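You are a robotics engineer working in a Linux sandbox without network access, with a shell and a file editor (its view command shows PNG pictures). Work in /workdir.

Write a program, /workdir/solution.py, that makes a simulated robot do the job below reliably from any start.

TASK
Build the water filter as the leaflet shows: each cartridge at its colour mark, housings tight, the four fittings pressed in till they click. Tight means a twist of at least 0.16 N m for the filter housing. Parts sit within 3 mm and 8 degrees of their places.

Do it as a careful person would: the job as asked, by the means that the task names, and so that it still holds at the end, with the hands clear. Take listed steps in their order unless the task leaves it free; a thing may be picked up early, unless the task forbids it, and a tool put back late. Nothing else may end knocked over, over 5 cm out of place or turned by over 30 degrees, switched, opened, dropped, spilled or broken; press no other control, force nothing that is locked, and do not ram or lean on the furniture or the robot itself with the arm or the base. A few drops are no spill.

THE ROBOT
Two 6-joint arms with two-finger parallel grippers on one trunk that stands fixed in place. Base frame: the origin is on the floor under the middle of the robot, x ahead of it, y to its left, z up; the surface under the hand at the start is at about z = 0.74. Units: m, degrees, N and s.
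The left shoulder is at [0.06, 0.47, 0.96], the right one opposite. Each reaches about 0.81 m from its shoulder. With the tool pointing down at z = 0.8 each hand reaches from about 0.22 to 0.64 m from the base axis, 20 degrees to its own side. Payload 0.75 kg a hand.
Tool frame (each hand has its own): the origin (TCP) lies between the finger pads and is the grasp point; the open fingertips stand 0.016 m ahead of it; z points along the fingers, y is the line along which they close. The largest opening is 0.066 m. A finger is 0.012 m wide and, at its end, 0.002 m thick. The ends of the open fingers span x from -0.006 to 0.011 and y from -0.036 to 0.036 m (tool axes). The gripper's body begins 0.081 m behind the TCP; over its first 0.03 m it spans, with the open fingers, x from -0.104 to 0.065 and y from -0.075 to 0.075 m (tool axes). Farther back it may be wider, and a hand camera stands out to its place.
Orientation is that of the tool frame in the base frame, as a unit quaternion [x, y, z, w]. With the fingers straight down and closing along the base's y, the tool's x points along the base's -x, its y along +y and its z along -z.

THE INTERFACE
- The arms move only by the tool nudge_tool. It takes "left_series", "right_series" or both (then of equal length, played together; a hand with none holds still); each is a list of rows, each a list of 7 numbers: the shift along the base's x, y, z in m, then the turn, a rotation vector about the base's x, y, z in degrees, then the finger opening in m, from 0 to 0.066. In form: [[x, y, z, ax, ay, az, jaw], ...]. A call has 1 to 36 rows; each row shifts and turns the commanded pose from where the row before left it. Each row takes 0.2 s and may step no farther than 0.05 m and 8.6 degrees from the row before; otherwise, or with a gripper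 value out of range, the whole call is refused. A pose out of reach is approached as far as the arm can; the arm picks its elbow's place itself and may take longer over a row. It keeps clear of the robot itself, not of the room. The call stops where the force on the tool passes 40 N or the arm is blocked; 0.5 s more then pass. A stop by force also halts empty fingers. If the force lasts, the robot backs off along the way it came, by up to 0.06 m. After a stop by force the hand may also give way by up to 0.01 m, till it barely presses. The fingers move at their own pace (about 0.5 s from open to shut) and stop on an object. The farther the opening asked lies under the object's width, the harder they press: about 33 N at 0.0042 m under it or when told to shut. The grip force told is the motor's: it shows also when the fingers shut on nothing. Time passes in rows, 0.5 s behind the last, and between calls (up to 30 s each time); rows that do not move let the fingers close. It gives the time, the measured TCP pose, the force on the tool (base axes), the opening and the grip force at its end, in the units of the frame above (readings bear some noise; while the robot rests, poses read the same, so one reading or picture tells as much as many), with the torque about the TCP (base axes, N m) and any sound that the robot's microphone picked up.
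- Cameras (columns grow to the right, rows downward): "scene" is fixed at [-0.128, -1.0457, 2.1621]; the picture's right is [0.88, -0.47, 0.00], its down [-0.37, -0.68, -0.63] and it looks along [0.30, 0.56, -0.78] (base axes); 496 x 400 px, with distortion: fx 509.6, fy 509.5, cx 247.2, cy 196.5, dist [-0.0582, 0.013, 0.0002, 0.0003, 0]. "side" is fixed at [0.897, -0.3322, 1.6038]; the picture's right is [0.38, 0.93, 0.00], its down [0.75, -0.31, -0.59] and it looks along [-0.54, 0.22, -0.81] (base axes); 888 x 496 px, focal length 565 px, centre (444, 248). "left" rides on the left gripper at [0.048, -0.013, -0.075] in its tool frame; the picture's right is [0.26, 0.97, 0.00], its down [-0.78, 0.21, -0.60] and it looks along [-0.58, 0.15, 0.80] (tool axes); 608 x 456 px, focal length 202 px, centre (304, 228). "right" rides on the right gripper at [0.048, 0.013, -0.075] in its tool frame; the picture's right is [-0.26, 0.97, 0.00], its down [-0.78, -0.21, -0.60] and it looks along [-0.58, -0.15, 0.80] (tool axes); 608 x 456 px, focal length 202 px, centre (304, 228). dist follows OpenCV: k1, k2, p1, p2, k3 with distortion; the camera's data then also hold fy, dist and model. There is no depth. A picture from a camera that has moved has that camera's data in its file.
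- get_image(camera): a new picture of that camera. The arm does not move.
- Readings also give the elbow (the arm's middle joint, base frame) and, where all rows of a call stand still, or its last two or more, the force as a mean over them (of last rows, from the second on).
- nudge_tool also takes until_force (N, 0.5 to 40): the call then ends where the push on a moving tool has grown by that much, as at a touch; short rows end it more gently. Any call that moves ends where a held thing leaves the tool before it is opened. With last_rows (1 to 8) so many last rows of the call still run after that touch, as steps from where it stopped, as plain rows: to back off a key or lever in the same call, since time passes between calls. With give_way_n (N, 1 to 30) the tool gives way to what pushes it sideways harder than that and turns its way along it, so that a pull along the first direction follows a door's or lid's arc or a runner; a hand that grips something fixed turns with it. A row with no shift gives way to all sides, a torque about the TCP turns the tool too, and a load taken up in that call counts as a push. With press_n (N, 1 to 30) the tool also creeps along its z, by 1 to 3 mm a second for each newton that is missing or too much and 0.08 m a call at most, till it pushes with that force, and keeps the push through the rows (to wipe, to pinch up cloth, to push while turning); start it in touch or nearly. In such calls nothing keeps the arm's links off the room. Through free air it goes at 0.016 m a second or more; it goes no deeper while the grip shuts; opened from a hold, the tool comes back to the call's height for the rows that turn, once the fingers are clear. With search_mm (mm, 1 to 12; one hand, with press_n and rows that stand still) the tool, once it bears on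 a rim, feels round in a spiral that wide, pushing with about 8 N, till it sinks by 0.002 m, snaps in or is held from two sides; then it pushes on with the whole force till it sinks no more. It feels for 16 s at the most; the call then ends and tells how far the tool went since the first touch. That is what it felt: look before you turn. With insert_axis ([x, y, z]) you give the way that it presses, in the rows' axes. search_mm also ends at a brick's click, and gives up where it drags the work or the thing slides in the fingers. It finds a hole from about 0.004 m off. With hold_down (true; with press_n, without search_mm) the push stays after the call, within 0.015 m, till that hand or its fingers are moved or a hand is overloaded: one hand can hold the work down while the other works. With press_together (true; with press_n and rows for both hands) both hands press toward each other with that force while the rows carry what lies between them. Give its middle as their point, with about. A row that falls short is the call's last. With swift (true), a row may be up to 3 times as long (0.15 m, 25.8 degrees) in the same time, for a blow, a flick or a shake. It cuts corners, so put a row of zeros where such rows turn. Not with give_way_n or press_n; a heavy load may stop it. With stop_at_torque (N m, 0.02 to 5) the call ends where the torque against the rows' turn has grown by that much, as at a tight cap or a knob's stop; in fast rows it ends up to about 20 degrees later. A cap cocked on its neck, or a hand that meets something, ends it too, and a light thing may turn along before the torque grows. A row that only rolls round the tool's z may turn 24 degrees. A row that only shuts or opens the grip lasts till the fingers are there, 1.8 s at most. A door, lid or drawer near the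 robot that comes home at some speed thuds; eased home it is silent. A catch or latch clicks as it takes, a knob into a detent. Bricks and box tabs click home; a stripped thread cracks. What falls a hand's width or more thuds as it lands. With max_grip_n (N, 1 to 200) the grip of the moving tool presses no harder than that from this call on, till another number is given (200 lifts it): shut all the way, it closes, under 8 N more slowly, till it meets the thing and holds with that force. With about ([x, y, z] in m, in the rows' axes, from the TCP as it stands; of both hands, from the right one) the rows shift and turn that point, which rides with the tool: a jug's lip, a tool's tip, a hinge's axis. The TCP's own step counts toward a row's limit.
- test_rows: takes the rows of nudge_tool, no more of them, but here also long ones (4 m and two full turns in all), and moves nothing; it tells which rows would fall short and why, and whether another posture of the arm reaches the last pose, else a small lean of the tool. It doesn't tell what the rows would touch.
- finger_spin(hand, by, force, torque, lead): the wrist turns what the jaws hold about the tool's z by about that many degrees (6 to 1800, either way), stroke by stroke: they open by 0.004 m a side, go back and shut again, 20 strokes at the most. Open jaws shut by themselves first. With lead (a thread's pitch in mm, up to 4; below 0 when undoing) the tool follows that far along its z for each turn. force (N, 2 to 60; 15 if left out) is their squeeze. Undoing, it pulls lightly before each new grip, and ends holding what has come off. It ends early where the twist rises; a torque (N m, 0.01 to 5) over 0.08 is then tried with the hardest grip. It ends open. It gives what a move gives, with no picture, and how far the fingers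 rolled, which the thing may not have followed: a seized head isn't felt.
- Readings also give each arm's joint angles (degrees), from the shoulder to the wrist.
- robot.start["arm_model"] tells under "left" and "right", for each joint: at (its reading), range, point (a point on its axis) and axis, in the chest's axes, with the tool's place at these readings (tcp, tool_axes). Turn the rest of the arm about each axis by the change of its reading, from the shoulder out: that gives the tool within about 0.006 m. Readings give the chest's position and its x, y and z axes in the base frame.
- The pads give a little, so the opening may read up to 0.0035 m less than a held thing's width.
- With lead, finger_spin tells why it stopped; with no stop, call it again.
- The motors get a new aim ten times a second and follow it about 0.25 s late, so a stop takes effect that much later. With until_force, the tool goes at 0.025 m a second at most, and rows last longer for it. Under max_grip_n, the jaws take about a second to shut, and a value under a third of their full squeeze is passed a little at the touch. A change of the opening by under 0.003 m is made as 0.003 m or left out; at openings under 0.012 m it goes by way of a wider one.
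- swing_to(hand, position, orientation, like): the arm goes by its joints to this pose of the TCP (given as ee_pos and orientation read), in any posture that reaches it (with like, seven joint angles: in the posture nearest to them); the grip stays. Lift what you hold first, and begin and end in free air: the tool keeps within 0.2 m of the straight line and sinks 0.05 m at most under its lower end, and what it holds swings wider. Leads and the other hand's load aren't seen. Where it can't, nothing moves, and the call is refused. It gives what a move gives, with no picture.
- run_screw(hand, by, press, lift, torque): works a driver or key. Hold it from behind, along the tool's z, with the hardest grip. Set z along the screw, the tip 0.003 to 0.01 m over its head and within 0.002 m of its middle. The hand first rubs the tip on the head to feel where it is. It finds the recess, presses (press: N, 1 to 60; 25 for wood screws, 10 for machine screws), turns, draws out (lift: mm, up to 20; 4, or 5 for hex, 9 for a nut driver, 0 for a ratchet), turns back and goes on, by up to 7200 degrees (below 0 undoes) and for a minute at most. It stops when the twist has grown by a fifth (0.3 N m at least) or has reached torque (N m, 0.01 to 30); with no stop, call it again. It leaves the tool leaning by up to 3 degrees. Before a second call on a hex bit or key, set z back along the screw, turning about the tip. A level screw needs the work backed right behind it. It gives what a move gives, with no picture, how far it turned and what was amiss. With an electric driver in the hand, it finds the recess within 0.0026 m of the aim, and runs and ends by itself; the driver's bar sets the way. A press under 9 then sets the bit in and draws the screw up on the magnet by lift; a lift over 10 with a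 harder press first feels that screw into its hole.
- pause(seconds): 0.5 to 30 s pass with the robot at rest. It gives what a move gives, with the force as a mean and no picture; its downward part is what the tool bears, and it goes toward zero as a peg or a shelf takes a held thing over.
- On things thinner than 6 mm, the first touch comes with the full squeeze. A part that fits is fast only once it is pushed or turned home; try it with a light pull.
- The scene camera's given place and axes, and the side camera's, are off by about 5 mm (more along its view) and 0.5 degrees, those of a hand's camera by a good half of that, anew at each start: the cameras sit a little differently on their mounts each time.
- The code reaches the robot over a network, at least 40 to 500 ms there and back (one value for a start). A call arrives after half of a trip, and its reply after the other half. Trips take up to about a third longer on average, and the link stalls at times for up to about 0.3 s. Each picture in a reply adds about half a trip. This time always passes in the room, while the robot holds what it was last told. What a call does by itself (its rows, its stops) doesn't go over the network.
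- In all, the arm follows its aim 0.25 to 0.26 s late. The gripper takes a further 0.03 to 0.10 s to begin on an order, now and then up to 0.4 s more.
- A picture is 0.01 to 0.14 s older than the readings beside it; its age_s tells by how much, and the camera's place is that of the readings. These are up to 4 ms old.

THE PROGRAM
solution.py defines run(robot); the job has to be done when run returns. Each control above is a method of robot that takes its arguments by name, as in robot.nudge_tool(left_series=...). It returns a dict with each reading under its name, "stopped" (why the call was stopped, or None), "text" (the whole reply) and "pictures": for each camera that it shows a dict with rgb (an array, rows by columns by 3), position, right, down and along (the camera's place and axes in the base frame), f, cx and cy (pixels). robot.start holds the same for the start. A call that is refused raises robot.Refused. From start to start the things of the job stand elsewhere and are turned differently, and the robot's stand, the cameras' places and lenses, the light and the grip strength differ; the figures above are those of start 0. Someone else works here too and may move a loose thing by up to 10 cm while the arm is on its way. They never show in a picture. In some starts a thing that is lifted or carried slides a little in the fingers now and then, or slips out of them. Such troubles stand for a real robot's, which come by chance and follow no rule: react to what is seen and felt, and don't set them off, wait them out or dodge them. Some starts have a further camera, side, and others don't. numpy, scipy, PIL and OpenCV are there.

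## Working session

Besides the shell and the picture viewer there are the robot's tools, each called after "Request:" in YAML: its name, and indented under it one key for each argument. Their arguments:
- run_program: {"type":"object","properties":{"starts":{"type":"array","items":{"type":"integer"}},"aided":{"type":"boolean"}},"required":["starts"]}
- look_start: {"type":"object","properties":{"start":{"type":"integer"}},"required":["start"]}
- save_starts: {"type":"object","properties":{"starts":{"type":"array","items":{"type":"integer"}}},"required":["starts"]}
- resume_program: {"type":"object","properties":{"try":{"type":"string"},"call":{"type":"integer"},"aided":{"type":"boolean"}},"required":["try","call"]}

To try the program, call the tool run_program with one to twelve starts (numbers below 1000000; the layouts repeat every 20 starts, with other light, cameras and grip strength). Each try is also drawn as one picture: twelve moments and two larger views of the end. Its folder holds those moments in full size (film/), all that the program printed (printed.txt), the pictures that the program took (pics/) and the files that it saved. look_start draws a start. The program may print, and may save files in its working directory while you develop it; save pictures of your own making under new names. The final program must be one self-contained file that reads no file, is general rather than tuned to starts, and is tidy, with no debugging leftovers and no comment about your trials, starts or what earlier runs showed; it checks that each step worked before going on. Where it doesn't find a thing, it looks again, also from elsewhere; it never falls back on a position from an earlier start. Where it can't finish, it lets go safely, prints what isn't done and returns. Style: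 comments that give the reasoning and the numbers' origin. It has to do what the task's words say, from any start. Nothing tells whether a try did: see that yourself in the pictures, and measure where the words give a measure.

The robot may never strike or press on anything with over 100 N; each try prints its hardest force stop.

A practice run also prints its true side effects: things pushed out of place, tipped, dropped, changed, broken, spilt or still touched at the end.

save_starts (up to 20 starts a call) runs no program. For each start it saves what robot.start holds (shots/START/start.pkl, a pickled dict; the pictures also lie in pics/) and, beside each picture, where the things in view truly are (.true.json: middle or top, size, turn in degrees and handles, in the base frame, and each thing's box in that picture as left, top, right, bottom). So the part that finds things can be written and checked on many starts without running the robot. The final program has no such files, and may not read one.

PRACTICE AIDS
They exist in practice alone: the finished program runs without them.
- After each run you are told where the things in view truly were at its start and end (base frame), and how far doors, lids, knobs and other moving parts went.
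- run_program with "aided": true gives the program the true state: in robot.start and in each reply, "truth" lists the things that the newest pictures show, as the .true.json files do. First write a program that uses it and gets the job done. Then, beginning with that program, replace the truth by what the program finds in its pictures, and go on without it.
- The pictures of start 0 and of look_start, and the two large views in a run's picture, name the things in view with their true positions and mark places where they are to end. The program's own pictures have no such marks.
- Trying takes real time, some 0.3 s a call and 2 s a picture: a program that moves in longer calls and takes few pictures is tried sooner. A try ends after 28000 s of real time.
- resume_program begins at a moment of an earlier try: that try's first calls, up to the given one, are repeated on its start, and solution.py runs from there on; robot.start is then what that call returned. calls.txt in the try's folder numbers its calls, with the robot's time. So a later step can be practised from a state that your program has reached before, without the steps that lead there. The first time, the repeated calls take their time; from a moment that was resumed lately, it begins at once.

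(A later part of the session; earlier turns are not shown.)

```bash
cd /workdir; cat src/i_job.py
```

```text
# ------------------------------------------------------------------- the job
PARK = np.array([0, -30, 115, 0, 80, 0]) * DEG
# The left hand's poses for a look round (the right hand's are mirrored): place, then in degrees the heading
# away from the arm's own, the lean from upright, and the roll. They vary so as to calibrate the arm.
SURVEY = [((20, 150, 230), 0, 5, 0), ((60, 90, 190), 20, 30, 0), ((40, 120, 210), -20, 15, 70), ((110, 60, 190), -25, 45, 0),
          ((210, 230, 220), 0, 25, -50), ((200, 360, 220), 10, 20, 20), ((30, 420, 200), 20, 10, -30), ((-10, 290, 200), 0, 10, 0)]
# Parts with telling colours are sought first, so that they are masked when the others are.
STOCK = [CARTRIDGES[2], *[PLUG] * 3, *[HOUSING] * 3, CARTRIDGES[1], *[SEAL] * 3, CARTRIDGES[0], WHEEL, ELBOW, METER, SPOUT]
SURE = 0.65                                                            # look-alikes reach a quality of 0.6 at most


def outlook(arm, at, swing, lean, roll):
    """A survey pose, drawn back towards the shoulder till it is in reach."""
    side = SIDES[arm.name]
    at = np.array(at) * [1, side, 1]
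    away = unit((at - place(arm.base())) * [1, 1, 0])
    tools = (shift(at - np.arange(0, 300, 20)[:, None] * away) @ turn(Z, np.arctan2(away[1], away[0]) + side * swing * DEG)
             @ turn(Y, np.pi - lean * DEG) @ turn(Z, side * roll * DEG))
    return tools[np.argmax(slack(arm.joints(tools)) > 0)]


def workspace(points, margin=0):
    return (np.abs(points[..., 0] - 160) < 240 + margin) & (np.abs(points[..., 1]) < 560 + margin)


def seated(part, seat):
    return norm(part.middle - carry(seat.pose, part.shape.middle)) < 5 and abs(part.pose[2, 2]) > 0.98


class Job:
    def __init__(self, robot):
        fixed = [name for name in robot.start['pictures'] if name not in SIDES]
        pictures = [robot.start['pictures'][name] for name in fixed]
        for _ in range(3):
            stand, share = find_board([View(picture, camera_pose(picture)) for picture in pictures])
            if share > 0.4:
                break
            pictures = [robot.get_image(camera=name)['pictures'][name] for name in fixed]
        else:
            raise Trouble('the board is not in sight')
        self.world, self.faults = World(stand), (Trouble, robot.Refused)
        self.arms = [Arm(robot, name, self.world) for name in SIDES]

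    def park(self, *arms):
        for arm in arms:
            if np.abs(arm.q - PARK).max() > 3 * DEG:
                travel(arm, arm.tool(PARK))

    def clear(self, arm):
        """One arm works at a time; the other waits in front of its shoulder."""
        self.park(*[other for other in self.arms if other is not arm])

    def move(self, arm, tool):
        self.clear(arm)
        travel(arm, tool)

    # -- finding the parts
    def survey(self):
        """Calibrates both arms and finds the leaflet, the marks and every part."""
        views, world = [], self.world
        for arm in self.arms:
            arm.sight_fingers(arm.look())
            arm.follow(np.linspace(arm.q, PARK, 30)[1:])
        for arm in self.arms:
            for pose in SURVEY:
                arm.follow(np.linspace(arm.q, arm.joints(outlook(arm, *pose)), 30)[1:])
                views.append(arm.look())
                arm.sight_fingers(views[-1])
            arm.follow(np.linspace(arm.q, PARK, 30)[1:])
        find_leaflet(world, views)
        for kind in STOCK:
            world.parts.append(Part(kind, shift(-999 * Z)))
            self.seek(world.parts[-1], views, zone=workspace)
        for part in world.parts:
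            if part.quality < 0.9:
                self.seek(part, views, [part.pose], workspace)
            if part.quality < SURE:
                part.lost, part.misses = True, 2
        for part in world.parts:
            if part.lost:
                self.hunt(part)
        closer = islice(self.looks((MANIFOLD[0][0] - 30, 55, 0)), 5)
        while not read_marks(world, views):
            views.append(next(closer, None))
            if not views[-1]:
                raise Trouble('the colour marks are not to be read')
        self.marks = read_marks(world, views)

    def looks(self, target, without=()):
        """Pictures of a point from above, each from another side."""
        for arm, tool in vantages(self.world, self.arms, np.array(target), without):
            self.move(arm, tool)
            yield arm.look()

    def seek(self, part, views, hints=(), zone=None):
        part.quality, part.pose, part.spread = find(self.world, views, part, hints, zone)
        if part.kind is METER:
            part.oriented = False
            part.pose = part.pose @ read_dial(self.world, views, part)
        if part.kind is SPOUT and part.pose[2, 2] > 0.95:                # a hole fixes its stem better than pictures do
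            for holder in SPOUT_HOLDERS:
                pose = standing(self.world, holder, turn(Z, heading(part.pose)))
                if norm(place(pose - part.pose)) < 8:
                    pinned = doubt(pose, pose, (0.3, 0.3, 0.3), (0.7, 0.7, 10))
                    pose = fit(self.world, views, part, pose, pinned, (10, 5, 2.5, 1.2))[1]
                    part.pose = standing(self.world, holder, turn(Z, heading(pose)))

    def confirm(self, part, view):
        """Whether the part is where it is thought to be; if so, its pose is refined."""
        if presence(self.world, view, part) < 0.3:
            return False
        spread = part.spread + doubt(shift(part.middle), part.pose, (1, 1, 0.2), (0.5, 0.5, 2))
        if part.kind is not SPOUT:                                      # chrome from the side misleads
            _, part.pose, part.spread = fit(self.world, [view], part, part.pose, spread, (5, 2.5, 1.2))
        if part.kind is METER:
            part.pose = part.pose @ read_dial(self.world, [view], part)
        return True

    def gone(self, part, view):
        """Whether a loose part ought to be in plain view and is not: someone may have put it in the hand's way."""
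        return (not (part.fitted or part.verified or part.lost) and norm(part.middle - view.eye) < 280
                and view.sees(carry(part.pose, part.shape.skin), self.world, [part]).mean() > 0.6
                and colour_score([Evidence(view, self.world, part)], part.shape, part.pose[None])[0] < -0.2
                and presence(self.world, view, part) < 0.2)

    def hunt(self, part, hints=()):
        """Looks for a part: from above where it was, then from more and more places, nearest first."""
        last, views = np.maximum(part.middle, (-np.inf, -np.inf, 0)), []

        def rounds():
            for arm, tool in sorted(((arm, outlook(arm, *pose)) for arm in self.arms for pose in SURVEY),
                                    key=lambda station: norm(place(station[1]) - last)):
                self.move(arm, tool)
                yield arm.look()

        hints, close = [part.pose, *hints], 4 if part.kind is SPOUT else 2       # its thin chrome takes more pictures
        for view in chain(islice(self.looks(last, [part]), close), rounds()):
            views.append(view)
            if len(views) in (close, 4, 8, 16):
                self.seek(part, views, hints, workspace)
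                found = part.quality > SURE + 0.16 - 0.015 * len(views)
                if not found and (part.misses < 2 or len(views) == 16):
                    # In shade, or white on white, only an outline shows. That will do where the part is expected.
                    self.seek(part, views[:2], hints)
                    found = any(presence(self.world, view, part) > 0.3 for view in views[:2])
                twins = [other for other in self.world.parts if other.kind is part.kind and other is not part and not other.lost]
                if found and all(norm(twin.middle - part.middle) > 12 for twin in twins):
                    part.lost, part.verified = False, True
                    part.oriented |= part.kind is SPOUT
                    return
        part.lost = True
        raise Trouble(f'the {part.kind.name} is not to be found')

    # -- moving them
    def pick(self, arm, part, row):
        """Takes the part, unless the look from just above shows that the plan no longer fits."""
        kind = part.kind
        grasp = kind.grasps[row, taking_costs(self.world, arm, part)[row].argmin()]
        planned, back = part.pose @ grasp, shift(-kind.back[row] * Z)
        arm.jaw, arm.row = kind.jaw[row], row
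        self.move(arm, planned @ back)
        view = arm.look()
        if not (self.confirm(part, view) or part.verified):
            return self.hunt(part)
        for other in self.world.parts:
            if other is not part and self.gone(other, view):
                return self.hunt(other)
        tool = part.pose @ grasp
        change = difference(tool, planned)
        if norm(change[:3]) > 6 or norm(change[3:]) > 8 * DEG:
            return
        arm.settle(tool @ back, 2.5)
        arm.line(tool, rest=2)
        arm.settle(tool, 1.4, 1)
        arm.grip(0)
        arm.send(max_grip_n=200)
        part.verified = False
        # The jaws centre a part between them; a seal also rolls till the pinch is on its diameter.
        miss = place(arm.tool() - tool)
        part.pose = shift(miss * [1, 1, 0] if kind is SEAL else miss @ tool[:3, 1] * tool[:3, 1]) @ part.pose
        arm.hold(part)
        lifted = shift(28 * Z) @ arm.tool()
        if arm.holds(kind.width[row]):
            arm.line(lifted, 0.4, rest=2)
            arm.settle(lifted, 9, 1)                                    # a stem can jam in its hole
        if norm(place(lifted - arm.tool())) > 14:
            let_go(arm, kind.jaw[row], kind.back[row])
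            part.lost, part.misses = True, part.misses + 1
            raise Trouble(f'the {kind.name} does not come with the hand')
        inspect(arm)

    def hover(self, arm, spot):
        """Carries the held part above a spot. Gives whether it can be put there the way it now sits in the hand."""
        for _ in range(3):
            costs = placing_costs(self.world, arm, spot)
            if np.isinf(costs.min()):
                break
            miss = difference(arm.part.pose, shift(spot.lift * Z) @ spot.pose)
            if np.isfinite(costs[0]) and norm(miss[:3]) < 8 and norm(miss[3:]) < 10 * DEG:
                arm.settle(aim(arm, spot, spot.lift), 3)
                return True
            arm.regard(invert(arm.part.kind.symmetry[costs.argmin()]))
            self.move(arm, aim(arm, spot, spot.lift))
            inspect(arm)
        return False

    def put(self, arm, spot, skill):
        part = arm.part
        skill(arm, spot)
        let_go(arm, part.kind.jaw[arm.row], part.kind.back[arm.row])
        part.pose = spot.pose if spot.world else resting(self.world, part.shape, spot.pose)
        lean = 3 if spot.depth else 0.3                                 # the board pins its height and tilt
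        part.spread = doubt(shift(part.middle), part.pose, (1.5, 1.5, lean / 3), (lean, lean, 5))

    def bring(self, part, goal, skill, patience=2):
        """Takes a part to its goal, by stopovers if need be, and puts it in with the skill. Plans anew after each step."""
        spots, enough = [goal], 8
        for _ in range(20):
            upright = part.pose[2, 2] > 0.9 and not any(arm.part for arm in self.arms)
            if part.lost or (upright and not part.verified and not part.oriented):
                self.hunt(part)
            try:
                enough, arm, row, spots = route(self.world, self.arms, part, goal, spots[:-1], enough + 1)
            except Blocked:
                if not patience or any(arm.part for arm in self.arms):
                    raise
                self.make_room(part, goal, patience - 1)
                continue
            if not arm.part:
                self.pick(arm, part, row)
            elif self.hover(arm, spots[0]):
                spot = spots.pop(0)
                final = spot is goal and (part.oriented or skill is lower)
                self.put(arm, spot, skill if final else lower)
                if final:
                    return arm
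        raise Trouble(f'the {part.kind.name} does not get to its place')

    def possible(self, part, goal, without):
        """Whether the part could be brought to its goal if some others were gone."""
        parts, self.world.parts = self.world.parts, [other for other in self.world.parts if other not in without]
        try:
            return bool(route(self.world, self.arms, part, goal, enough=40))
        except Blocked:
            return False
        finally:
            self.world.parts = parts

    def effort(self, part, goal):
        """The cost of bringing a part in one go; where that cannot be, a high one."""
        here, there = (np.array([grasp_costs(self.world, arm, part, spot).min(1) for arm in self.arms])
                       for spot in (Spot(part.pose), goal))
        return goal.cost + min((here + there).min(), 30 + here.min())

    def make_room(self, part, goal, patience):
        """Puts aside a loose part that keeps this one from its goal."""
        near = sorted((other for other in self.world.parts if other is not part and not other.fitted),
                      key=lambda other: norm(other.middle - [part.middle, place(goal.pose)]).min() - other.shape.radius)[:4]
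        for count, other in enumerate(near):
            if self.possible(part, goal, near[:count + 1]):
                home = other.pose
                for spot in sorted(islice(stopovers(self.world, other), 40), key=lambda spot: self.effort(other, spot))[:12]:
                    other.pose = spot.pose
                    helps = self.possible(part, goal, near[:count])
                    other.pose = home
                    if helps:
                        return self.bring(other, spot, lower, patience)
        raise Blocked(f'no room to bring the {part.kind.name} to its place')

    def recover(self):
        """After trouble: a part that is still held is put down, to be taken anew, and a hand near the work backs off."""
        for arm in self.arms:
            part, arm.rows = arm.part, []
            arm.reset_aim()
            if part and not part.fitted and arm.holds(part.kind.width[arm.row]):
                spot = min(islice(stopovers(self.world, part, [(shift(-place(part.pose)) @ part.pose, 40)]), 120),
                           key=lambda spot: spot.cost + 2 * spot.depth + placing_costs(self.world, arm, spot).min())
                if not self.hover(arm, spot):
                    raise Trouble(f'no place to put down the {part.kind.name}')
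                self.put(arm, spot, lower)
            elif part or arm.clearance(arm.tool()[None], arm.width, [], 20)[0] < 12:
                let_go(arm, arm.width + 14, 45)
                if part and not part.fitted:
                    part.lost, part.misses = True, part.misses + 1

    def persist(self, action, *arguments):
        """Tries something up to eight times."""
        for attempt in range(8):
            try:
                if attempt:
                    self.recover()
                return action(*arguments)
            except self.faults as trouble:
                last = trouble
        raise last

    # -- the steps
    def check(self, arm, part, seat):
        """Makes sure by pictures that the part is on its seat."""
        self.seek(part, [arm.look()], [seat.pose])
        if part.quality < 0.4 or not seated(part, seat):
            part.pose = seat.pose
            self.hunt(part)
            if not seated(part, seat):
                raise Trouble(f'the {part.kind.name} does not sit right')

    def bed(self, arm, seal, seat):
        """Sees a seal down to the deck. It may cock on the way, or hang on the rim with up to 37 degrees of tilt."""
        askew = [seat.pose @ yaw @ shift(18 * Z) @ turn(Y, tilt * DEG) @ shift(-below * Z)
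                 for yaw in TURNS[::3] for tilt, below in ((10, 4), (20, 2), (33, 1))]
        hand, view = arm.tool(), arm.look()
        for _ in range(8):
            self.seek(seal, [view], [seat.pose, *askew])
            if seal.quality > 0.4 and seated(seal, seat):
                return
            if seal.quality > 0.45 and carry(seal.pose, SEAL.shape.feet)[:, 2].max() > NECK_TOP + 1:
                pusher, tools = best_nudge(self.world, self.arms, seal, seat)
                self.clear(pusher)
                nudge(pusher, tools)
            else:                                                       # the neck hides most of it, so touch decides
                seal.pose = seat.pose
                self.clear(arm)
                if tamp(arm, hand, seat):
                    return
            view = next(self.looks(place(seat.pose), [seal]))
        self.hunt(seal, askew)
        if not seated(seal, seat):
            raise Trouble('the seal does not sit right')

    def install(self, part, goal, skill):
        """Brings a part to its place and makes sure that it sits there. A seal drops from the rim to the deck."""
        seat = Spot(shift((DECK - NECK_TOP) * Z) @ goal.local, world=self.world) if skill is hook else goal
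        if not part.fitted:
            arm = self.bring(part, goal, skill)
            part.pose = seat.pose
            if skill is press and not part.fitted:
                raise Trouble(f'the {part.kind.name} did not click')
            if skill is hook:
                self.bed(arm, part, seat)
            elif skill is lower and part.kind is not HOUSING:
                self.check(arm, part, seat)
        part.pose, part.fitted = seat.pose, True

    def screw(self, housing, neck):
        """Turns a housing on in brisk strokes, and for the last part in short steps, till it is tight.

        The twist reads up to 0.17 N m from the wrist's friction alone. Over the last 30 degrees it rises to about
        0.4 N m, and then comes a hard stop, where a light grip slips before the manifold is dragged round.
        """
        world, seat = self.world, Spot(shift(neck + 40 * Z), world=self.world)
        arm, grasp, longest = best_stroke(world, self.arms, seat)
        start = shift(THREAD * max(1 - housing.turned / HOME, 0) * Z) @ seat.pose @ grasp
        arm.jaw, short, strain = OPEN, 7 * DEG, 0.0
        self.move(arm, start @ shift(-50 * Z))
        arm.look()
        arm.line(start, rest=2)
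        while strain < 0.35:
            if housing.turned > HOME + 500 * DEG:
                raise Trouble('the housing does not get tight')
            azimuth = min(longest / 2, max(HOME - housing.turned, 25 * DEG))
            sweep(arm, seat, grasp, azimuth, housing.turned, 1, rest=2)
            world.jolt(0.3)
            arm.look()
            arm.grip(0)
            while strain < 0.35 and azimuth > short / 2 - longest / 2:
                left = HOME - 25 * DEG - housing.turned
                brisk = left > short
                azimuth = max(azimuth - max(left, short), -longest / 2)
                housing.turned += sweep(arm, seat, grasp, azimuth, housing.turned, 1 if brisk else 0.3, rest=1 if brisk else 2,
                                        bend=arm.bend(-2 * Z, place(seat.pose)), max_grip_n=200 if brisk else 20)
                if not arm.holds(52):
                    raise Trouble('the fingers missed the housing')
                strain = 0.0 if brisk else max(strain + arm.twist - 0.24, 0)      # single readings scatter by 0.1
            arm.relax()
            arm.grip(OPEN)
        housing.pose, housing.tight = seat.pose, True
        let_go(arm, OPEN, 50)
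        world.jolt(2)
        next(self.looks(carry(world.manifold, np.array([*SOCKETS['meter'], DECK]))))

    def steps(self):
        """The leaflet's steps in their order: kind of part, spot and skill. The middle neck is the hardest to get at."""
        def spot(at, z, lift, depth, yaw=0, tilt=0):
            return Spot(shift((*at[:2], z)) @ turn(Z, yaw * DEG), lift, depth, world=self.world, tilt=tilt)

        necks, marks = ([row[k] for k in (1, 0, 2)] for row in (NECKS, self.marks))
        return ([(SEAL, spot(neck, NECK_TOP, 17, 0, tilt=12), hook) for neck in necks]
                + [(mark, spot(neck, 36, 32, 22), lower) for neck, mark in zip(necks, marks)]
                + [(PLUG, spot(neck, 108, 22, 12), lower) for neck in necks]
                + [(HOUSING, spot(neck, 40 + THREAD, 92, 5.4), lower) for neck in necks]
                + [(ELBOW, spot(SOCKETS['elbow'], 31.6, 26, 16, 180), press), (METER, spot(SOCKETS['meter'], 31.6, 26, 16), press),
                   (SPOUT, spot(SOCKETS['spout'], 31, 38, 16, -90), press), (WHEEL, spot(SOCKETS['wheel'], 40, 23, 13), press)])

    def do(self, kind, goal, skill):
        loose = [part for part in self.world.parts if part.kind is kind and not part.fitted]
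        if loose:
            part = min(loose, key=lambda part: self.effort(part, goal) + 100 * part.lost)
            self.persist(self.install, part, goal, skill)
            if kind is HOUSING:
                self.persist(self.screw, part, place(goal.local) * [1, 1, 0])

    def retire(self):
        """Leaves the hands empty and clear of the work. A part for which no place is found goes straight down."""
        if any(arm.part for arm in self.arms):
            with suppress(*self.faults):
                self.persist(self.recover)
        for arm in self.arms:
            with suppress(*self.faults):
                if arm.part:
                    arm.line(aim(arm, Spot(resting(self.world, arm.part.shape, arm.part.pose))), may_stop=True, until_force=15)
                    let_go(arm, arm.width + 14, 45)
                self.persist(self.park, arm)


def run(robot):
    job = None
    try:
        job = Job(robot)
        job.survey()
        steps = job.steps()
        for step in steps + steps[-len(FITTINGS):]:                     # again for a fitting that has been knocked loose
            job.do(*step)
    except (Trouble, robot.Refused) as trouble:
        print(f'Stopped: {trouble}.')
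    undone = list(STOCK)
    if job:
        job.retire()
        for part in job.world.parts:
            if part.fitted and part.tight:
                undone.remove(part.kind)
    print('Not done: ' + ', '.join(kind.name for kind in undone) if undone else 'The filter is built.')
```

```bash
cd /workdir; cat src/h_skills.py src/g_sight.py
```

```text
# -------------------------------------------------------------------- skills
# Where a part that has met a rim is tried next (mm): the fits have about 1 mm of play; the aim mostly errs by as much.
TAPS = [(0, 0, 0)] + [spin(turn(Z, k * 137.5 * DEG), 1.05 * np.sqrt(k) * X) for k in range(20)]
# A housing stands on its thread 9 mm above the seal and is home after three turns.
THREAD, HOME = 9.0, 1080 * DEG


def travel(arm, tool):
    arm.follow(*way(arm.world, arm, arm.joints(tool)))


def aim(arm, spot, height=0.0, offset=0.0):
    """The tool pose that puts the held part so far above a spot."""
    return shift(height * Z + offset) @ spot.pose @ invert(arm.held)


def above(part, spot):
    return (place(part.pose) - place(spot.pose))[2]


def push(arm, tool, force, aside=0.0, **options):
    """Moves the held part to where it may touch, bearing down on it with this force, and perhaps aside."""
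    arm.world.jolt(0.15)
    return arm.line(tool, 0.15, rest=2, free=False, bend=arm.bend(aside - force * Z, place(arm.part.pose)), **options)


def inspect(arm):
    """Finds how the part sits in the fingers: about as it was taken, as it was last seen, or slipped."""
    part, world = arm.part, arm.world
    if not arm.holds(part.kind.width[arm.row]):
        raise Trouble(f'the {part.kind.name} slipped out of the fingers')
    view = arm.look()
    if part.kind is SPOUT:                                              # too little of it is in view; touch has to tell
        return
    pads, taken = arm.tool() @ shift(PAD + 10 * Z), arm.tool() @ arm.taken
    give = doubt(pads, taken, (0.5, 0.3, 0.5), (0.7, 1, 0.7))
    if part.kind is SEAL:                                               # it droops from the pinch
        pinch = axes(np.cross(pads[:3, 1], taken[:3, 2]), pads[:3, 1], taken[:3, 2], place(pads))
        give = doubt(pinch, taken, (2, 0.3, 0.6), (2.5, 2, 2))
    # It may have slid down between the pads by up to some 25 mm. A freer fit has to beat what it gains by chance.
    slid = shift(np.arange(0, 25, 8)[:, None] * (pads[2, 1] * pads[:3, 1] - Z)) @ taken
    fits = [fit(world, [view], part, pose, give, (2.5, 1.2)) for pose in (taken, part.pose)]
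    fits += [fit(world, [view], part, pose, doubt(pads, pose, (2.5, 0.5, 2.5), (2, 7, 2)), (6, 2.5, 1.2)) for pose in slid]
    shares, poses, _ = map(np.array, zip(*fits))
    chance = np.r_[0, 0.15, [0.38] * len(slid)]
    best = np.argmax(shares * (1 - chance) + 0.3 * colour_score([Evidence(view, world, part)], part.shape, poses))
    if shares[best] > 0.26:
        part.pose, arm.held = poses[best], invert(arm.tool()) @ poses[best]
    if part.kind is METER:
        arm.regard(read_dial(world, [view], part))


def let_go(arm, jaw, back):
    """Opens the fingers and draws them back."""
    arm.relax()
    arm.part = None
    arm.grip(jaw)
    tools = arm.tool() @ shift(-np.linspace(back, 0, 6)[:, None] * Z)
    arm.line(tools[np.argmax(slack(arm.joints(tools)) > -4 * DEG)], 0.5, rest=2)


def insert(arm, spot):
    """Lowers the held part into its fit. Where it stays on the rim it is lifted and tried a little aside."""
    for count, offset in enumerate(TAPS):
        arm.line(aim(arm, spot, spot.depth + 2.5, offset), rest=2)
        if above(arm.part, spot) < spot.depth + 8:
            if count % 4 == 1:
                arm.world.jolt(0.5)
                inspect(arm)
            arm.settle(aim(arm, spot, spot.depth + 2.5, offset), 0.8)
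            push(arm, aim(arm, spot, max(spot.depth - 7, 0), offset), 1.5)
        height = above(arm.part, spot) - spot.depth
        if height > 4:                                                  # an early touch: it has slid down in the fingers
            arm.slid(shift(-height * Z) @ arm.part.pose)
            break
        if height < -3:
            inspect(arm)
            if above(arm.part, spot) < spot.depth - 2.5 and norm(place(arm.part.pose - spot.pose)[:2]) < 6.5:
                return
    arm.line(aim(arm, spot, spot.lift))
    raise Trouble(f'the {arm.part.kind.name} does not go in')


def lower(arm, spot):
    """Puts the held part down on the board or into a loose fit."""
    if spot.depth:
        insert(arm, spot)
    if above(arm.part, spot) > 1.5:
        push(arm, aim(arm, spot), 1)


def press(arm, spot):
    """Pushes a fitting home, harder and harder till it clicks; that takes 12 to 18 N."""
    insert(arm, spot)
    for force in (5, 12, 18, 24, 30, 36):
        if push(arm, aim(arm, spot), force, may_stop=True) or arm.part.fitted:
            return


def hook(arm, spot):
    """Puts a seal over its neck like a tyre: the far side first, drawn against the neck, then the pinched side."""
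    def at(out, height, tilt):
        return spot.tipped(aim(arm, spot), out, height, tilt)

    tilt = next((tilt for tilt in (18, 15) if slack(arm.joints(at(4, 15, tilt))) > -3 * DEG), spot.tilt)
    for deeper in range(3):
        arm.line(at(4, 15, tilt), rest=2)
        inspect(arm)
        arm.settle(at(4, 15, tilt), 1)
        push(arm, at(4, 0.135 * tilt - deeper, tilt), 0)                # two thirds of the far half are below the rim
        pull = 1.5 * place(at(0, 0, 0) - at(1, 0, 0))
        push(arm, at(0, -1.5, tilt), 2.5, pull)                         # the rim centres the flanks
        if norm(place(arm.tool() - at(0, 0, tilt))[:2]) < 5:            # else the pull has found no hold
            push(arm, at(0, -4, 0), 2, pull)
            return
    raise Trouble('the seal does not go over the neck')


def nudge(arm, tools):
    """Wipes along tool poses with the shut fingertips."""
    arm.jaw = 0.0
    travel(arm, shift(15 * Z) @ tools[0])
    arm.line(tools[0], rest=2)
    arm.settle(tools[0], 1)
    arm.world.jolt(0.5)
    arm.follow(arm.joints(tools[1:]), 0.1, rest=2, free=False, bend=arm.bend(-1.5 * Z, place(tools[-1])))
    arm.line(shift(40 * Z) @ arm.tool(), rest=2)
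    arm.jaw = OPEN


def tamp(arm, hand, seat):
    """The fingertips of a hand that is turned so go down astride the neck. Gives whether they got near the deck."""
    tool = shift(place(seat.pose) + 12 * Z - carry(hand, FINGERTIP)) @ hand
    arm.grip(50)
    travel(arm, shift(26 * Z) @ tool)
    arm.settle(shift(26 * Z) @ tool, 1)
    arm.world.jolt(0.5)
    arm.line(tool, 0.15, rest=2, free=False, bend=arm.bend(-3 * Z, place(seat.pose)))
    down = place(arm.tool() - tool)[2] < 2.5
    arm.line(shift(45 * Z) @ tool, rest=2)
    return down


def sweep(arm, seat, grasp, to, turned, pace, **options):
    """Turns the hand round a housing's axis to an azimuth; clockwise it sinks with the thread. Gives the angle gone."""
    def azimuth():
        return heading(invert(seat.pose) @ arm.tool() @ invert(grasp))

    start = azimuth()
    angles = np.linspace(start, to, int(abs(to - start) / (3 * DEG)) + 2)[1:]
    heights = THREAD * np.maximum(1 - (turned + np.maximum(start - angles, 0)) / HOME, 0)
    arm.follow(arm.joints(shift(heights[:, None] * Z) @ seat.pose @ turn(Z, angles) @ grasp), pace, free=False, **options)
    return start - azimuth()
# ------------------------------------------------------------- finding things
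SIGHT = 520.0                                                          # a hand camera's useful range


def find_board(views):
    """The robot's base in the work frame, to about 15 mm, and the share of all green that the board explains."""
    def level(x, y, z):
        return np.stack(np.broadcast_arrays(np.arange(*x, 5.0)[:, None], np.arange(*y, 5.0), z), -1)

    table, patch, green = level((0, 1000), (-900, 900), 740 - TABLE), level((-140, 350), (-500, 500), 0), 0
    for view in views:
        r, g, b = np.moveaxis(sample(cv2.GaussianBlur(view.image, (0, 0), 1), view.project(table)), -1, 0)
        green = green + np.float32(view.shows(table) & (g > 1.06 * r + 0.01) & (g > 1.1 * b + 0.01))
    fits = []
    for yaw in range(-20, 21):
        local = spin(turn(Z, -yaw * DEG), patch)
        bare = np.float32((slab(local, BOARD, 0, 1) < 0) & (slab(local, MANIFOLD, 24.5, 1) > 0))
        score = cv2.matchTemplate(green, cv2.GaussianBlur(bare, (0, 0), 2), cv2.TM_CCORR)
        origin = table[np.unravel_index(score.argmax(), score.shape)] - patch[0, 0]
        fits.append((invert(shift(origin) @ turn(Z, yaw * DEG)), score.max() / max(green.sum(), 1) - 2e-4 * yaw ** 2))
    return max(fits, key=lambda fit: fit[1])


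def find_leaflet(world, views):
    """Places the leaflet, which stands close behind the work, by its white sheet's edges against the table."""
    width, height, _ = LEAFLET
    share = np.linspace(0.02, 0.98, 30)[:, None]
    edges = np.vstack([(share - 0.5) * width * Y, share * height / 2 * Z + width / 2 * Y, share * height / 2 * Z - width / 2 * Y])
    for span, widths in ((25, (8, 5, 3)), (10, (4, 2)), (4, (2, 1))):
        pose, rows = world.leaflet, []
        points, along, outward = carry(pose, edges), *(spin(pose, np.repeat(v, 30, 0)) for v in ([Y, Z, Z], [-Z, Y, -Y]))
        for view in views:
            seen = view.sees(points)
            if seen.any():
                pixels, normal, gain = view.across(points[seen], along[seen], outward[seen])
                steps, tints = profiles(view.tints, pixels, normal, span)
                rows.append((*peaks(steps, gaussian_filter1d(tints[..., 0] - tints[..., 1], 1.5, axis=1, order=1) / 0.03),
                             np.c_[gain[:, :2], np.cross(points[seen] - place(pose), gain)[:, 2]]))
        x = align(*map(np.concatenate, zip(*rows)), np.zeros(3), np.diag([15, 15, 3 * DEG]) ** 2, widths, 500)[1]
        world.leaflet = moved(pose, (x[0], x[1], 0, 0, 0, x[2]))


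def likeness(tints, colours):
    """How much tints look like colours, from 0 to 1."""
    miss = (tints - MEANS[colours]) / SPREADS[colours]
    return 1 / (1 + (dot(miss, miss) / 10) ** 2)


def balance(view, world, gain):
    """Gives the view its tints. The gain that it returns serves for a later view that shows too little board."""
    points = np.stack(np.broadcast_arrays(np.arange(-33, 245, 14.0)[:, None], np.arange(-410, 411, 14.0), 0), -1).reshape(-1, 3)
    points = points[(world.block(points, np.inf) > 3) & (norm(points - view.eye) < 500)]
    image = cv2.GaussianBlur(view.image, (0, 0), 0.6)
    colours = sample(image, view.project(points)[None])[0][view.sees(points, world)]
    colours = colours[colours[:, 1] > 1.08 * colours[:, ::2].max(1)]
    if len(colours) > 20:
        gain = GREEN / np.median(colours, axis=0)
    logs = np.log(image * np.float32(gain) + 0.03)
    view.tints = np.dstack([logs[..., 0] - logs[..., 1], logs[..., 2] - logs[..., 1], logs.mean(2)])
    view.tints[image.min(2) > 0.88] = 0.02, -0.07, -0.05                # clipped: white, whatever the cast
    return gain


def backing(view, world, pixels):
    """The colour of the bare ground behind pixels."""
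    ground = view.at_height(pixels, 0)
    deck = np.minimum(world.block(ground), world.block(view.at_height(pixels, DECK), np.inf)) < 0
    return np.select([deck, slab(ground, BOARD, 0, 1) < 0], [COLOURS.index('white'), COLOURS.index('board')], COLOURS.index('wood'))


def backdrop(view, world):
    """For every other pixel: where its ray meets the board's level, how unlike the bare ground it looks, its weight."""
    pixels = np.stack(np.meshgrid(*(np.arange(0, size, 2.0) for size in view.size)), -1)
    ground, sheet = view.at_height(pixels, 0), invert(world.leaflet)
    eye, local = carry(sheet, view.eye), carry(sheet, ground)
    through = eye + (local - eye) * (eye[0] / np.minimum(eye[0] - local[..., :1], -1e-3))
    leaflet = (local[..., 0] > -9) & (np.abs(through[..., 1]) < LEAFLET[0] / 2 + 4)
    known = (ground[..., 0] > -62) & (norm(ground[..., :2]) < 700) & ~leaflet      # the table's front edge is at -70
    colours = backing(view, world, pixels)
    usual = likeness(view.tints[::2, ::2], colours)
    usual[(colours == COLOURS.index('wood')) & (view.image[::2, ::2, :2].min(2) > 0.96)] = 1       # glare
    usual[cv2.morphologyEx(np.uint8(colours), cv2.MORPH_GRADIENT, np.ones((3, 3))) > 0] = 1        # borders
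    return np.float32(ground), np.float32((1 - usual) * known), np.float32(0.3 + 0.7 * known)


class Evidence:
    """What a view, at half its size, says for and against each colour of a part that is not among the known things."""

    def __init__(self, view, world, part):
        view.backdrop = view.backdrop or backdrop(view, world)
        self.view, (self.ground, unusual, weight) = view, view.backdrop
        covered = np.zeros(unusual.shape, np.uint8)
        for thing in world.riders + world.parts:
            if thing is not part and view.shows(thing.middle, -150):
                for piece in thing.shape.solid:
                    corners = view.project(carry(thing.pose, piece.hull)).clip(-2000, 2000) / 2
                    cv2.fillConvexPoly(covered, cv2.convexHull(corners.round().astype(np.int32)), 1)
        centres, radii = view.fingers
        sizes = 0.6 * view.focal[0] * (radii + 2) / norm(centres - view.eye)
        for pixel, size in zip((view.project(centres) / 2).clip(-2000, 2000).astype(int).tolist(), sizes):
            cv2.circle(covered, pixel, int(size), 1, -1)
        self.bare = weight * (1 - cv2.dilate(covered, np.ones((2, 2), np.uint8)))
        self.colours = np.unique(part.shape.colours)
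        like = np.dstack([likeness(view.tints[::2, ::2], colour) for colour in self.colours])
        self.pro, self.contra = like * (unusual * self.bare)[..., None], (1 - like) * self.bare[..., None]

    def weigh(self, shape, poses):
        """For each pose, the sum of the evidence and of its weight."""
        eyes = carry(invert(poses), self.view.eye) - shape.middle
        directions = (eyes @ DIRECTIONS.T).argmax(1)
        points, colours = (table[directions] for table in shape.probes)
        x, y = np.moveaxis((self.view.project(carry(poses, points)) / 2 + 0.5).clip(-1, 999).astype(int), -1, 0)
        inside = (x >= 0) & (y >= 0) & (x < self.bare.shape[1]) & (y < self.bare.shape[0])
        at = y * inside, x * inside, np.searchsorted(self.colours, np.arange(len(COLOURS)))[colours]
        pro, contra, bare = self.pro[at] * inside, self.contra[at] * inside, self.bare[at[:2]] * inside
        weight = np.minimum(200 / norm(eyes), 1.3) ** 2 / SPOTS
        telling = TELLING[colours[:, :SPOTS]] / TELLING[colours[:, :SPOTS]].mean(1, keepdims=True)
        return weight * (dot(telling, (pro - contra)[:, :SPOTS]) - 1.8 * pro[:, SPOTS:].sum(1)), weight * dot(telling, bare[:, :SPOTS])


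def colour_score(evidence, shape, poses):
    total, middles = np.zeros((2, len(poses))), carry(poses, shape.middle)
    for one in evidence:
        near = one.view.shows(middles, -30) & (norm(middles - one.view.eye) < SIGHT)
        total[:, near] += one.weigh(shape, poses[near])
    return total[0] / (total[1] + 0.25)


def guesses(world, evidence, kind, zone):
    """Likely resting poses in the zone: random ones that put a spot of the part on a pixel of its colour, then bred."""
    shape, rng, rests = kind.shape, world.rng, np.array([rest for rest, _ in kind.rests])

    def best(poses, count):
        scores = colour_score(evidence, shape, poses) - 9 * ~zone(carry(poses, shape.middle))
        marks, kept = carry(poses, kind.marks), []
        while len(kept) < count and scores.max(initial=-1) > -0.3:
            kept.append(scores.argmax())
            twins = carry(poses[kept[-1]] @ kind.symmetry[::24], kind.marks)
            gaps = norm(marks[:, None] - twins).max(2).min(1)
            scores -= 9 * (gaps < 10) + 0.6 / count * (gaps < 3 * shape.radius)                # keeps them varied
        return poses[kept]

    poses = np.zeros((0, 4, 4))
    for one in evidence:
        for colour, pro in zip(one.colours, np.moveaxis(one.pro, 2, 0)):
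            chance = np.float64(pro ** 2 * (pro > 0.3) * zone(one.ground, 100) * (norm(one.ground - one.view.eye) < SIGHT)).ravel()
            count = int(min(3 * chance.sum(), 6000 / len(evidence) ** 0.5 / len(one.colours)))
            if count:
                pixels = 2.0 * np.c_[np.unravel_index(rng.choice(len(chance), count, p=chance / chance.sum()), pro.shape)[::-1]]
                attitude = turn(Z, rng.uniform(0, 2 * np.pi, count)) @ rests[rng.integers(len(rests), size=count)]
                spots = spin(attitude, rng.choice(shape.skin[shape.colours == colour], (count, 1)))[:, 0]
                heights = spots[:, 2] - (attitude[:, 2, :3] @ shape.feet.T).min(1)
                heights += world.floor(one.view.at_height(pixels, heights))
                poses = np.r_[poses, shift(one.view.at_height(pixels, heights) - spots) @ attitude]
    for count, size in ((60, 6), (30, 4), (16, 2.5), (12, 1.5)):
        poses = np.repeat(best(poses, count), 25, axis=0)
        if not len(poses):
            return poses
        steps = size * rng.standard_normal((len(poses), 3)) * (np.arange(len(poses)) % 25 > 0)[:, None]
        middles = carry(poses, shape.middle)
        poses = resting(world, shape, shift(middles + steps * [1, 1, 0]) @ turn(Z, steps[:, 2] * 2.5 * DEG) @ shift(-middles) @ poses)
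    poses = best(poses, 8)
    scores = colour_score(evidence, shape, poses)
    return poses[scores > scores.max(initial=-1) - 0.25]


def doubt(frame, pose, shifts, turns):
    """The covariance of a pose that may have shifted along a frame's axes and turned (degrees) about them."""
    slope = block_diag(frame[:3, :3], frame[:3, :3])
    slope[:3, 3:] = np.cross(frame[:3, :3].T, place(pose) - place(frame)).T
    return slope @ np.diag(np.r_[shifts, np.array(turns) * DEG] ** 2) @ slope.T


def fit(world, views, part, prior, spread, sizes, creases=False):
    """Moves a pose till the part's outline lies on edges that have its colour inside; sizes are how far (mm) to look.

    Gives the share of the outline that fits, the pose and its covariance.
    """
    pose, lenient = prior, [COLOURS.index('chrome'), COLOURS.index('clear')]
    for size in sizes:
        rows = []
        for view in views:
            points, along, outward, colours = part.shape.outline(carry(invert(pose), view.eye), creases)
            points = carry(pose, points)
            seen = view.sees(points, world, [part])
            if seen.sum() > 4:
                scale = view.focal[0] / norm(points[seen] - view.eye).mean()
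                pixels, normal, gain = view.across(points[seen], spin(pose, along[seen]), spin(pose, outward[seen]))
                steps, values = profiles(view.image, pixels, normal, max(int(size * scale), 1) + 3)
                strength = norm(2 * gaussian_filter1d(np.sqrt(values), 1.5, axis=1, order=1)) / 0.04
                tints = profiles(view.tints, pixels, normal, steps[-1] + 2)[1]
                like = likeness(tints, colours[seen, None])
                gate = (0.15 + 0.85 * like[:, :-8]) * (1 - 0.4 * like[:, 8:])
                # Chrome and clear walls have no colour to go by, only the plain ground outside them.
                plain = likeness(tints[:, 8:], backing(view, world, pixels)[:, None])
                gate = np.where(np.isin(colours[seen, None], lenient), 0.35 + 0.65 * plain, gate)
                gate[colours[seen] < 0] = 0.8
                found, weight = peaks(steps, strength, gate)
                unit_size = max(scale * size / 2.5, 1)
                rows.append((found / unit_size, weight, np.c_[gain, np.cross(points[seen] - place(pose), gain)] / unit_size))
        if not rows:
            return 0.0, prior, spread
        columns = [np.concatenate(column) for column in zip(*rows)]
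        _, x, information, matched = align(*columns, difference(prior, pose), spread, (1.5, 1), 300 * (size > 4))
        pose = moved(pose, x)
    return matched.sum() / (len(matched) + 5), pose, np.linalg.inv(information / 3 + np.linalg.inv(spread))


def judge(world, evidence, part, guess, spread, sizes):
    """Fits a part near a guess. Gives (quality, pose, covariance); quality adds up its outline's fit and its colours'."""
    middle = carry(guess, part.shape.middle)
    views = sorted((one.view for one in evidence if one.view.shows(middle, -30)), key=lambda view: norm(view.eye - middle))[:5]
    _, pose, spread = fit(world, views, part, guess, spread, sizes)
    share = fit(world, views, part, pose, spread / 99, (1.8,), creases=True)[0]
    overlap = -world.distance(carry(pose, part.shape.skin), without=[part], limit=0).min()
    return share + colour_score(evidence, part.shape, pose[None])[0] - 0.1 * max(overlap - 2.5, 0), pose, spread


def standing(world, holder, yaw):
    """The pose of a part whose stem is in a holder. It leans to its heavy side in the loose ones on the board."""
    return holder_spot(world, holder, yaw).pose @ about(8 * Z, Y, (0.5 if holder[2] else 4) * DEG)


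def find(world, views, part, hints, zone=None):
    """The best judged of the hinted poses, and of those in which a part may rest in the zone or stand in a holder."""
    evidence, best = [Evidence(view, world, part) for view in views], (-1, part.pose, part.spread)
    if zone:
        hints = chain(hints, guesses(world, evidence, part.kind, zone),
                      [standing(world, holder, yaw) for holder in part.kind.holders
                       for yaw in TURNS[::1 if part.kind is SPOUT else 99] if zone(np.array(holder[:3]))])
    for guess in hints:
        # Mostly a part lies flat, which pins its height and tilt; it may also lean, as on the board's edge.
        for lean, handicap in ((0.2, 0), (6, 0.07)):
            spread = doubt(shift(carry(guess, part.shape.middle)), guess, (3, 3, lean / 2), (lean, lean, 8))
            quality, pose, spread = judge(world, evidence, part, guess, spread, (6, 2.5, 1.2))
            if quality - handicap > best[0]:
                best = quality - handicap, pose, spread
            if quality > 1.2 or quality < best[0] - 0.4:
                break
    return best


def presence(world, view, part):
    """How well the part's outline fits where it is thought to be; nil if it fits clearly better a little way off."""
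    evidence, scores = [Evidence(view, world, part)], []
    for reach, sizes in ((1, (5, 2.5, 1.2)), (10, (20, 10, 5, 2.5, 1.2))):
        spread = part.spread + doubt(shift(part.middle), part.pose, (reach, reach, 0.2), (0.5, 0.5, 1 + reach))
        share, pose, _ = fit(world, [view], part, part.pose, spread, sizes)
        scores.append(share + 0.2 * colour_score(evidence, part.shape, pose[None])[0])
    return scores[0] * (scores[0] > scores[1] - 0.15)


def read_dial(world, views, meter):
    """The turn about its axis that makes the arcs of the meter's scale fit; none if they are not to be read."""
    ring = circle((0, 0, 36.1), 10.7, 180)[0]
    angle = wrap(np.arctan2(ring[:, 1], ring[:, 0])) / DEG                # 0 is the dial's top
    arcs = np.select([np.abs(angle[:, None]) > 132, angle[:, None] > -30, angle[:, None] > -78],
                     [(0, 0), (-0.5, -0.3), (0.1, -0.7)], (0.7, 0))      # tints: blank, green, yellow, red
    turned = np.stack([np.roll(arcs - arcs.mean(0), k, axis=0) for k in range(180)])
    # The dial's place is sought along with its turn: 1 mm off would read as 5 degrees.
    offsets = np.array(list(product(*[np.arange(-3, 3.1, 0.5)] * 2, [0])))
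    points = ring * np.linspace((0.85, 0.85, 1), (1.15, 1.15, 1), 5)[:, None] + offsets[:, None, None]
    score, total = np.zeros(180), 1e-6
    for view in views:
        eye = carry(invert(meter.pose), view.eye) - 36 * Z
        seen = view.sees(carry(meter.pose, ring), world, [meter])
        if unit(eye)[2] > 0.3 and seen.mean() > 0.7:
            tints = sample(view.tints, view.project(carry(meter.pose, points.reshape(-1, 180, 3))))
            tints = tints.reshape(points.shape).mean(1)[..., :2]
            tints = (tints - tints[:, seen].mean(1, keepdims=True)) * seen[:, None]
            matches = np.tensordot(tints, turned, ((1, 2), (1, 2))) / np.linalg.norm(turned[0])
            best, weight = matches.max(1).argmax(), unit(eye)[2] * (200 / norm(eye)) ** 3
            score += weight * matches[best] / np.linalg.norm(tints[best])
            total += weight
    legible = score.max() / total > 0.6
    meter.oriented |= legible
    return turn(Z, legible * (2 * score.argmax() - 1) * DEG)


def read_marks(world, views):
    """The kinds of cartridge for the necks, by the coloured squares on the manifold's front; None if unclear."""
    tints = []
    for neck in NECKS:
        square = carry(world.manifold, np.array([(MANIFOLD[0][0], neck[1] + 26 + y, 16.5 + z) for y in (-2, 2) for z in (-2, 2)]))
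        sizes = np.array([np.ptp(view.project(square), axis=0).prod() * view.sees(square, world).all()
                          * (unit(square[0] - view.eye)[0] > 0.25) for view in views])
        best = [views[k] for k in np.argsort(-sizes)[:3] if sizes[k] > 0]
        if not best:
            return None
        tints.append(np.median([sample(view.tints, view.project(square)[None])[0].mean(0) for view in best], axis=0))
    red, blue, bright = np.array(tints).T
    orange = np.argmax(red - blue)
    black, white = sorted({0, 1, 2} - {orange}, key=lambda k: bright[k])
    if np.ptp(red - blue) < 0.4 or bright[white] - bright[black] < 0.3:
        return None
    return [CARTRIDGES[[white, black, orange].index(k)] for k in range(3)]
```

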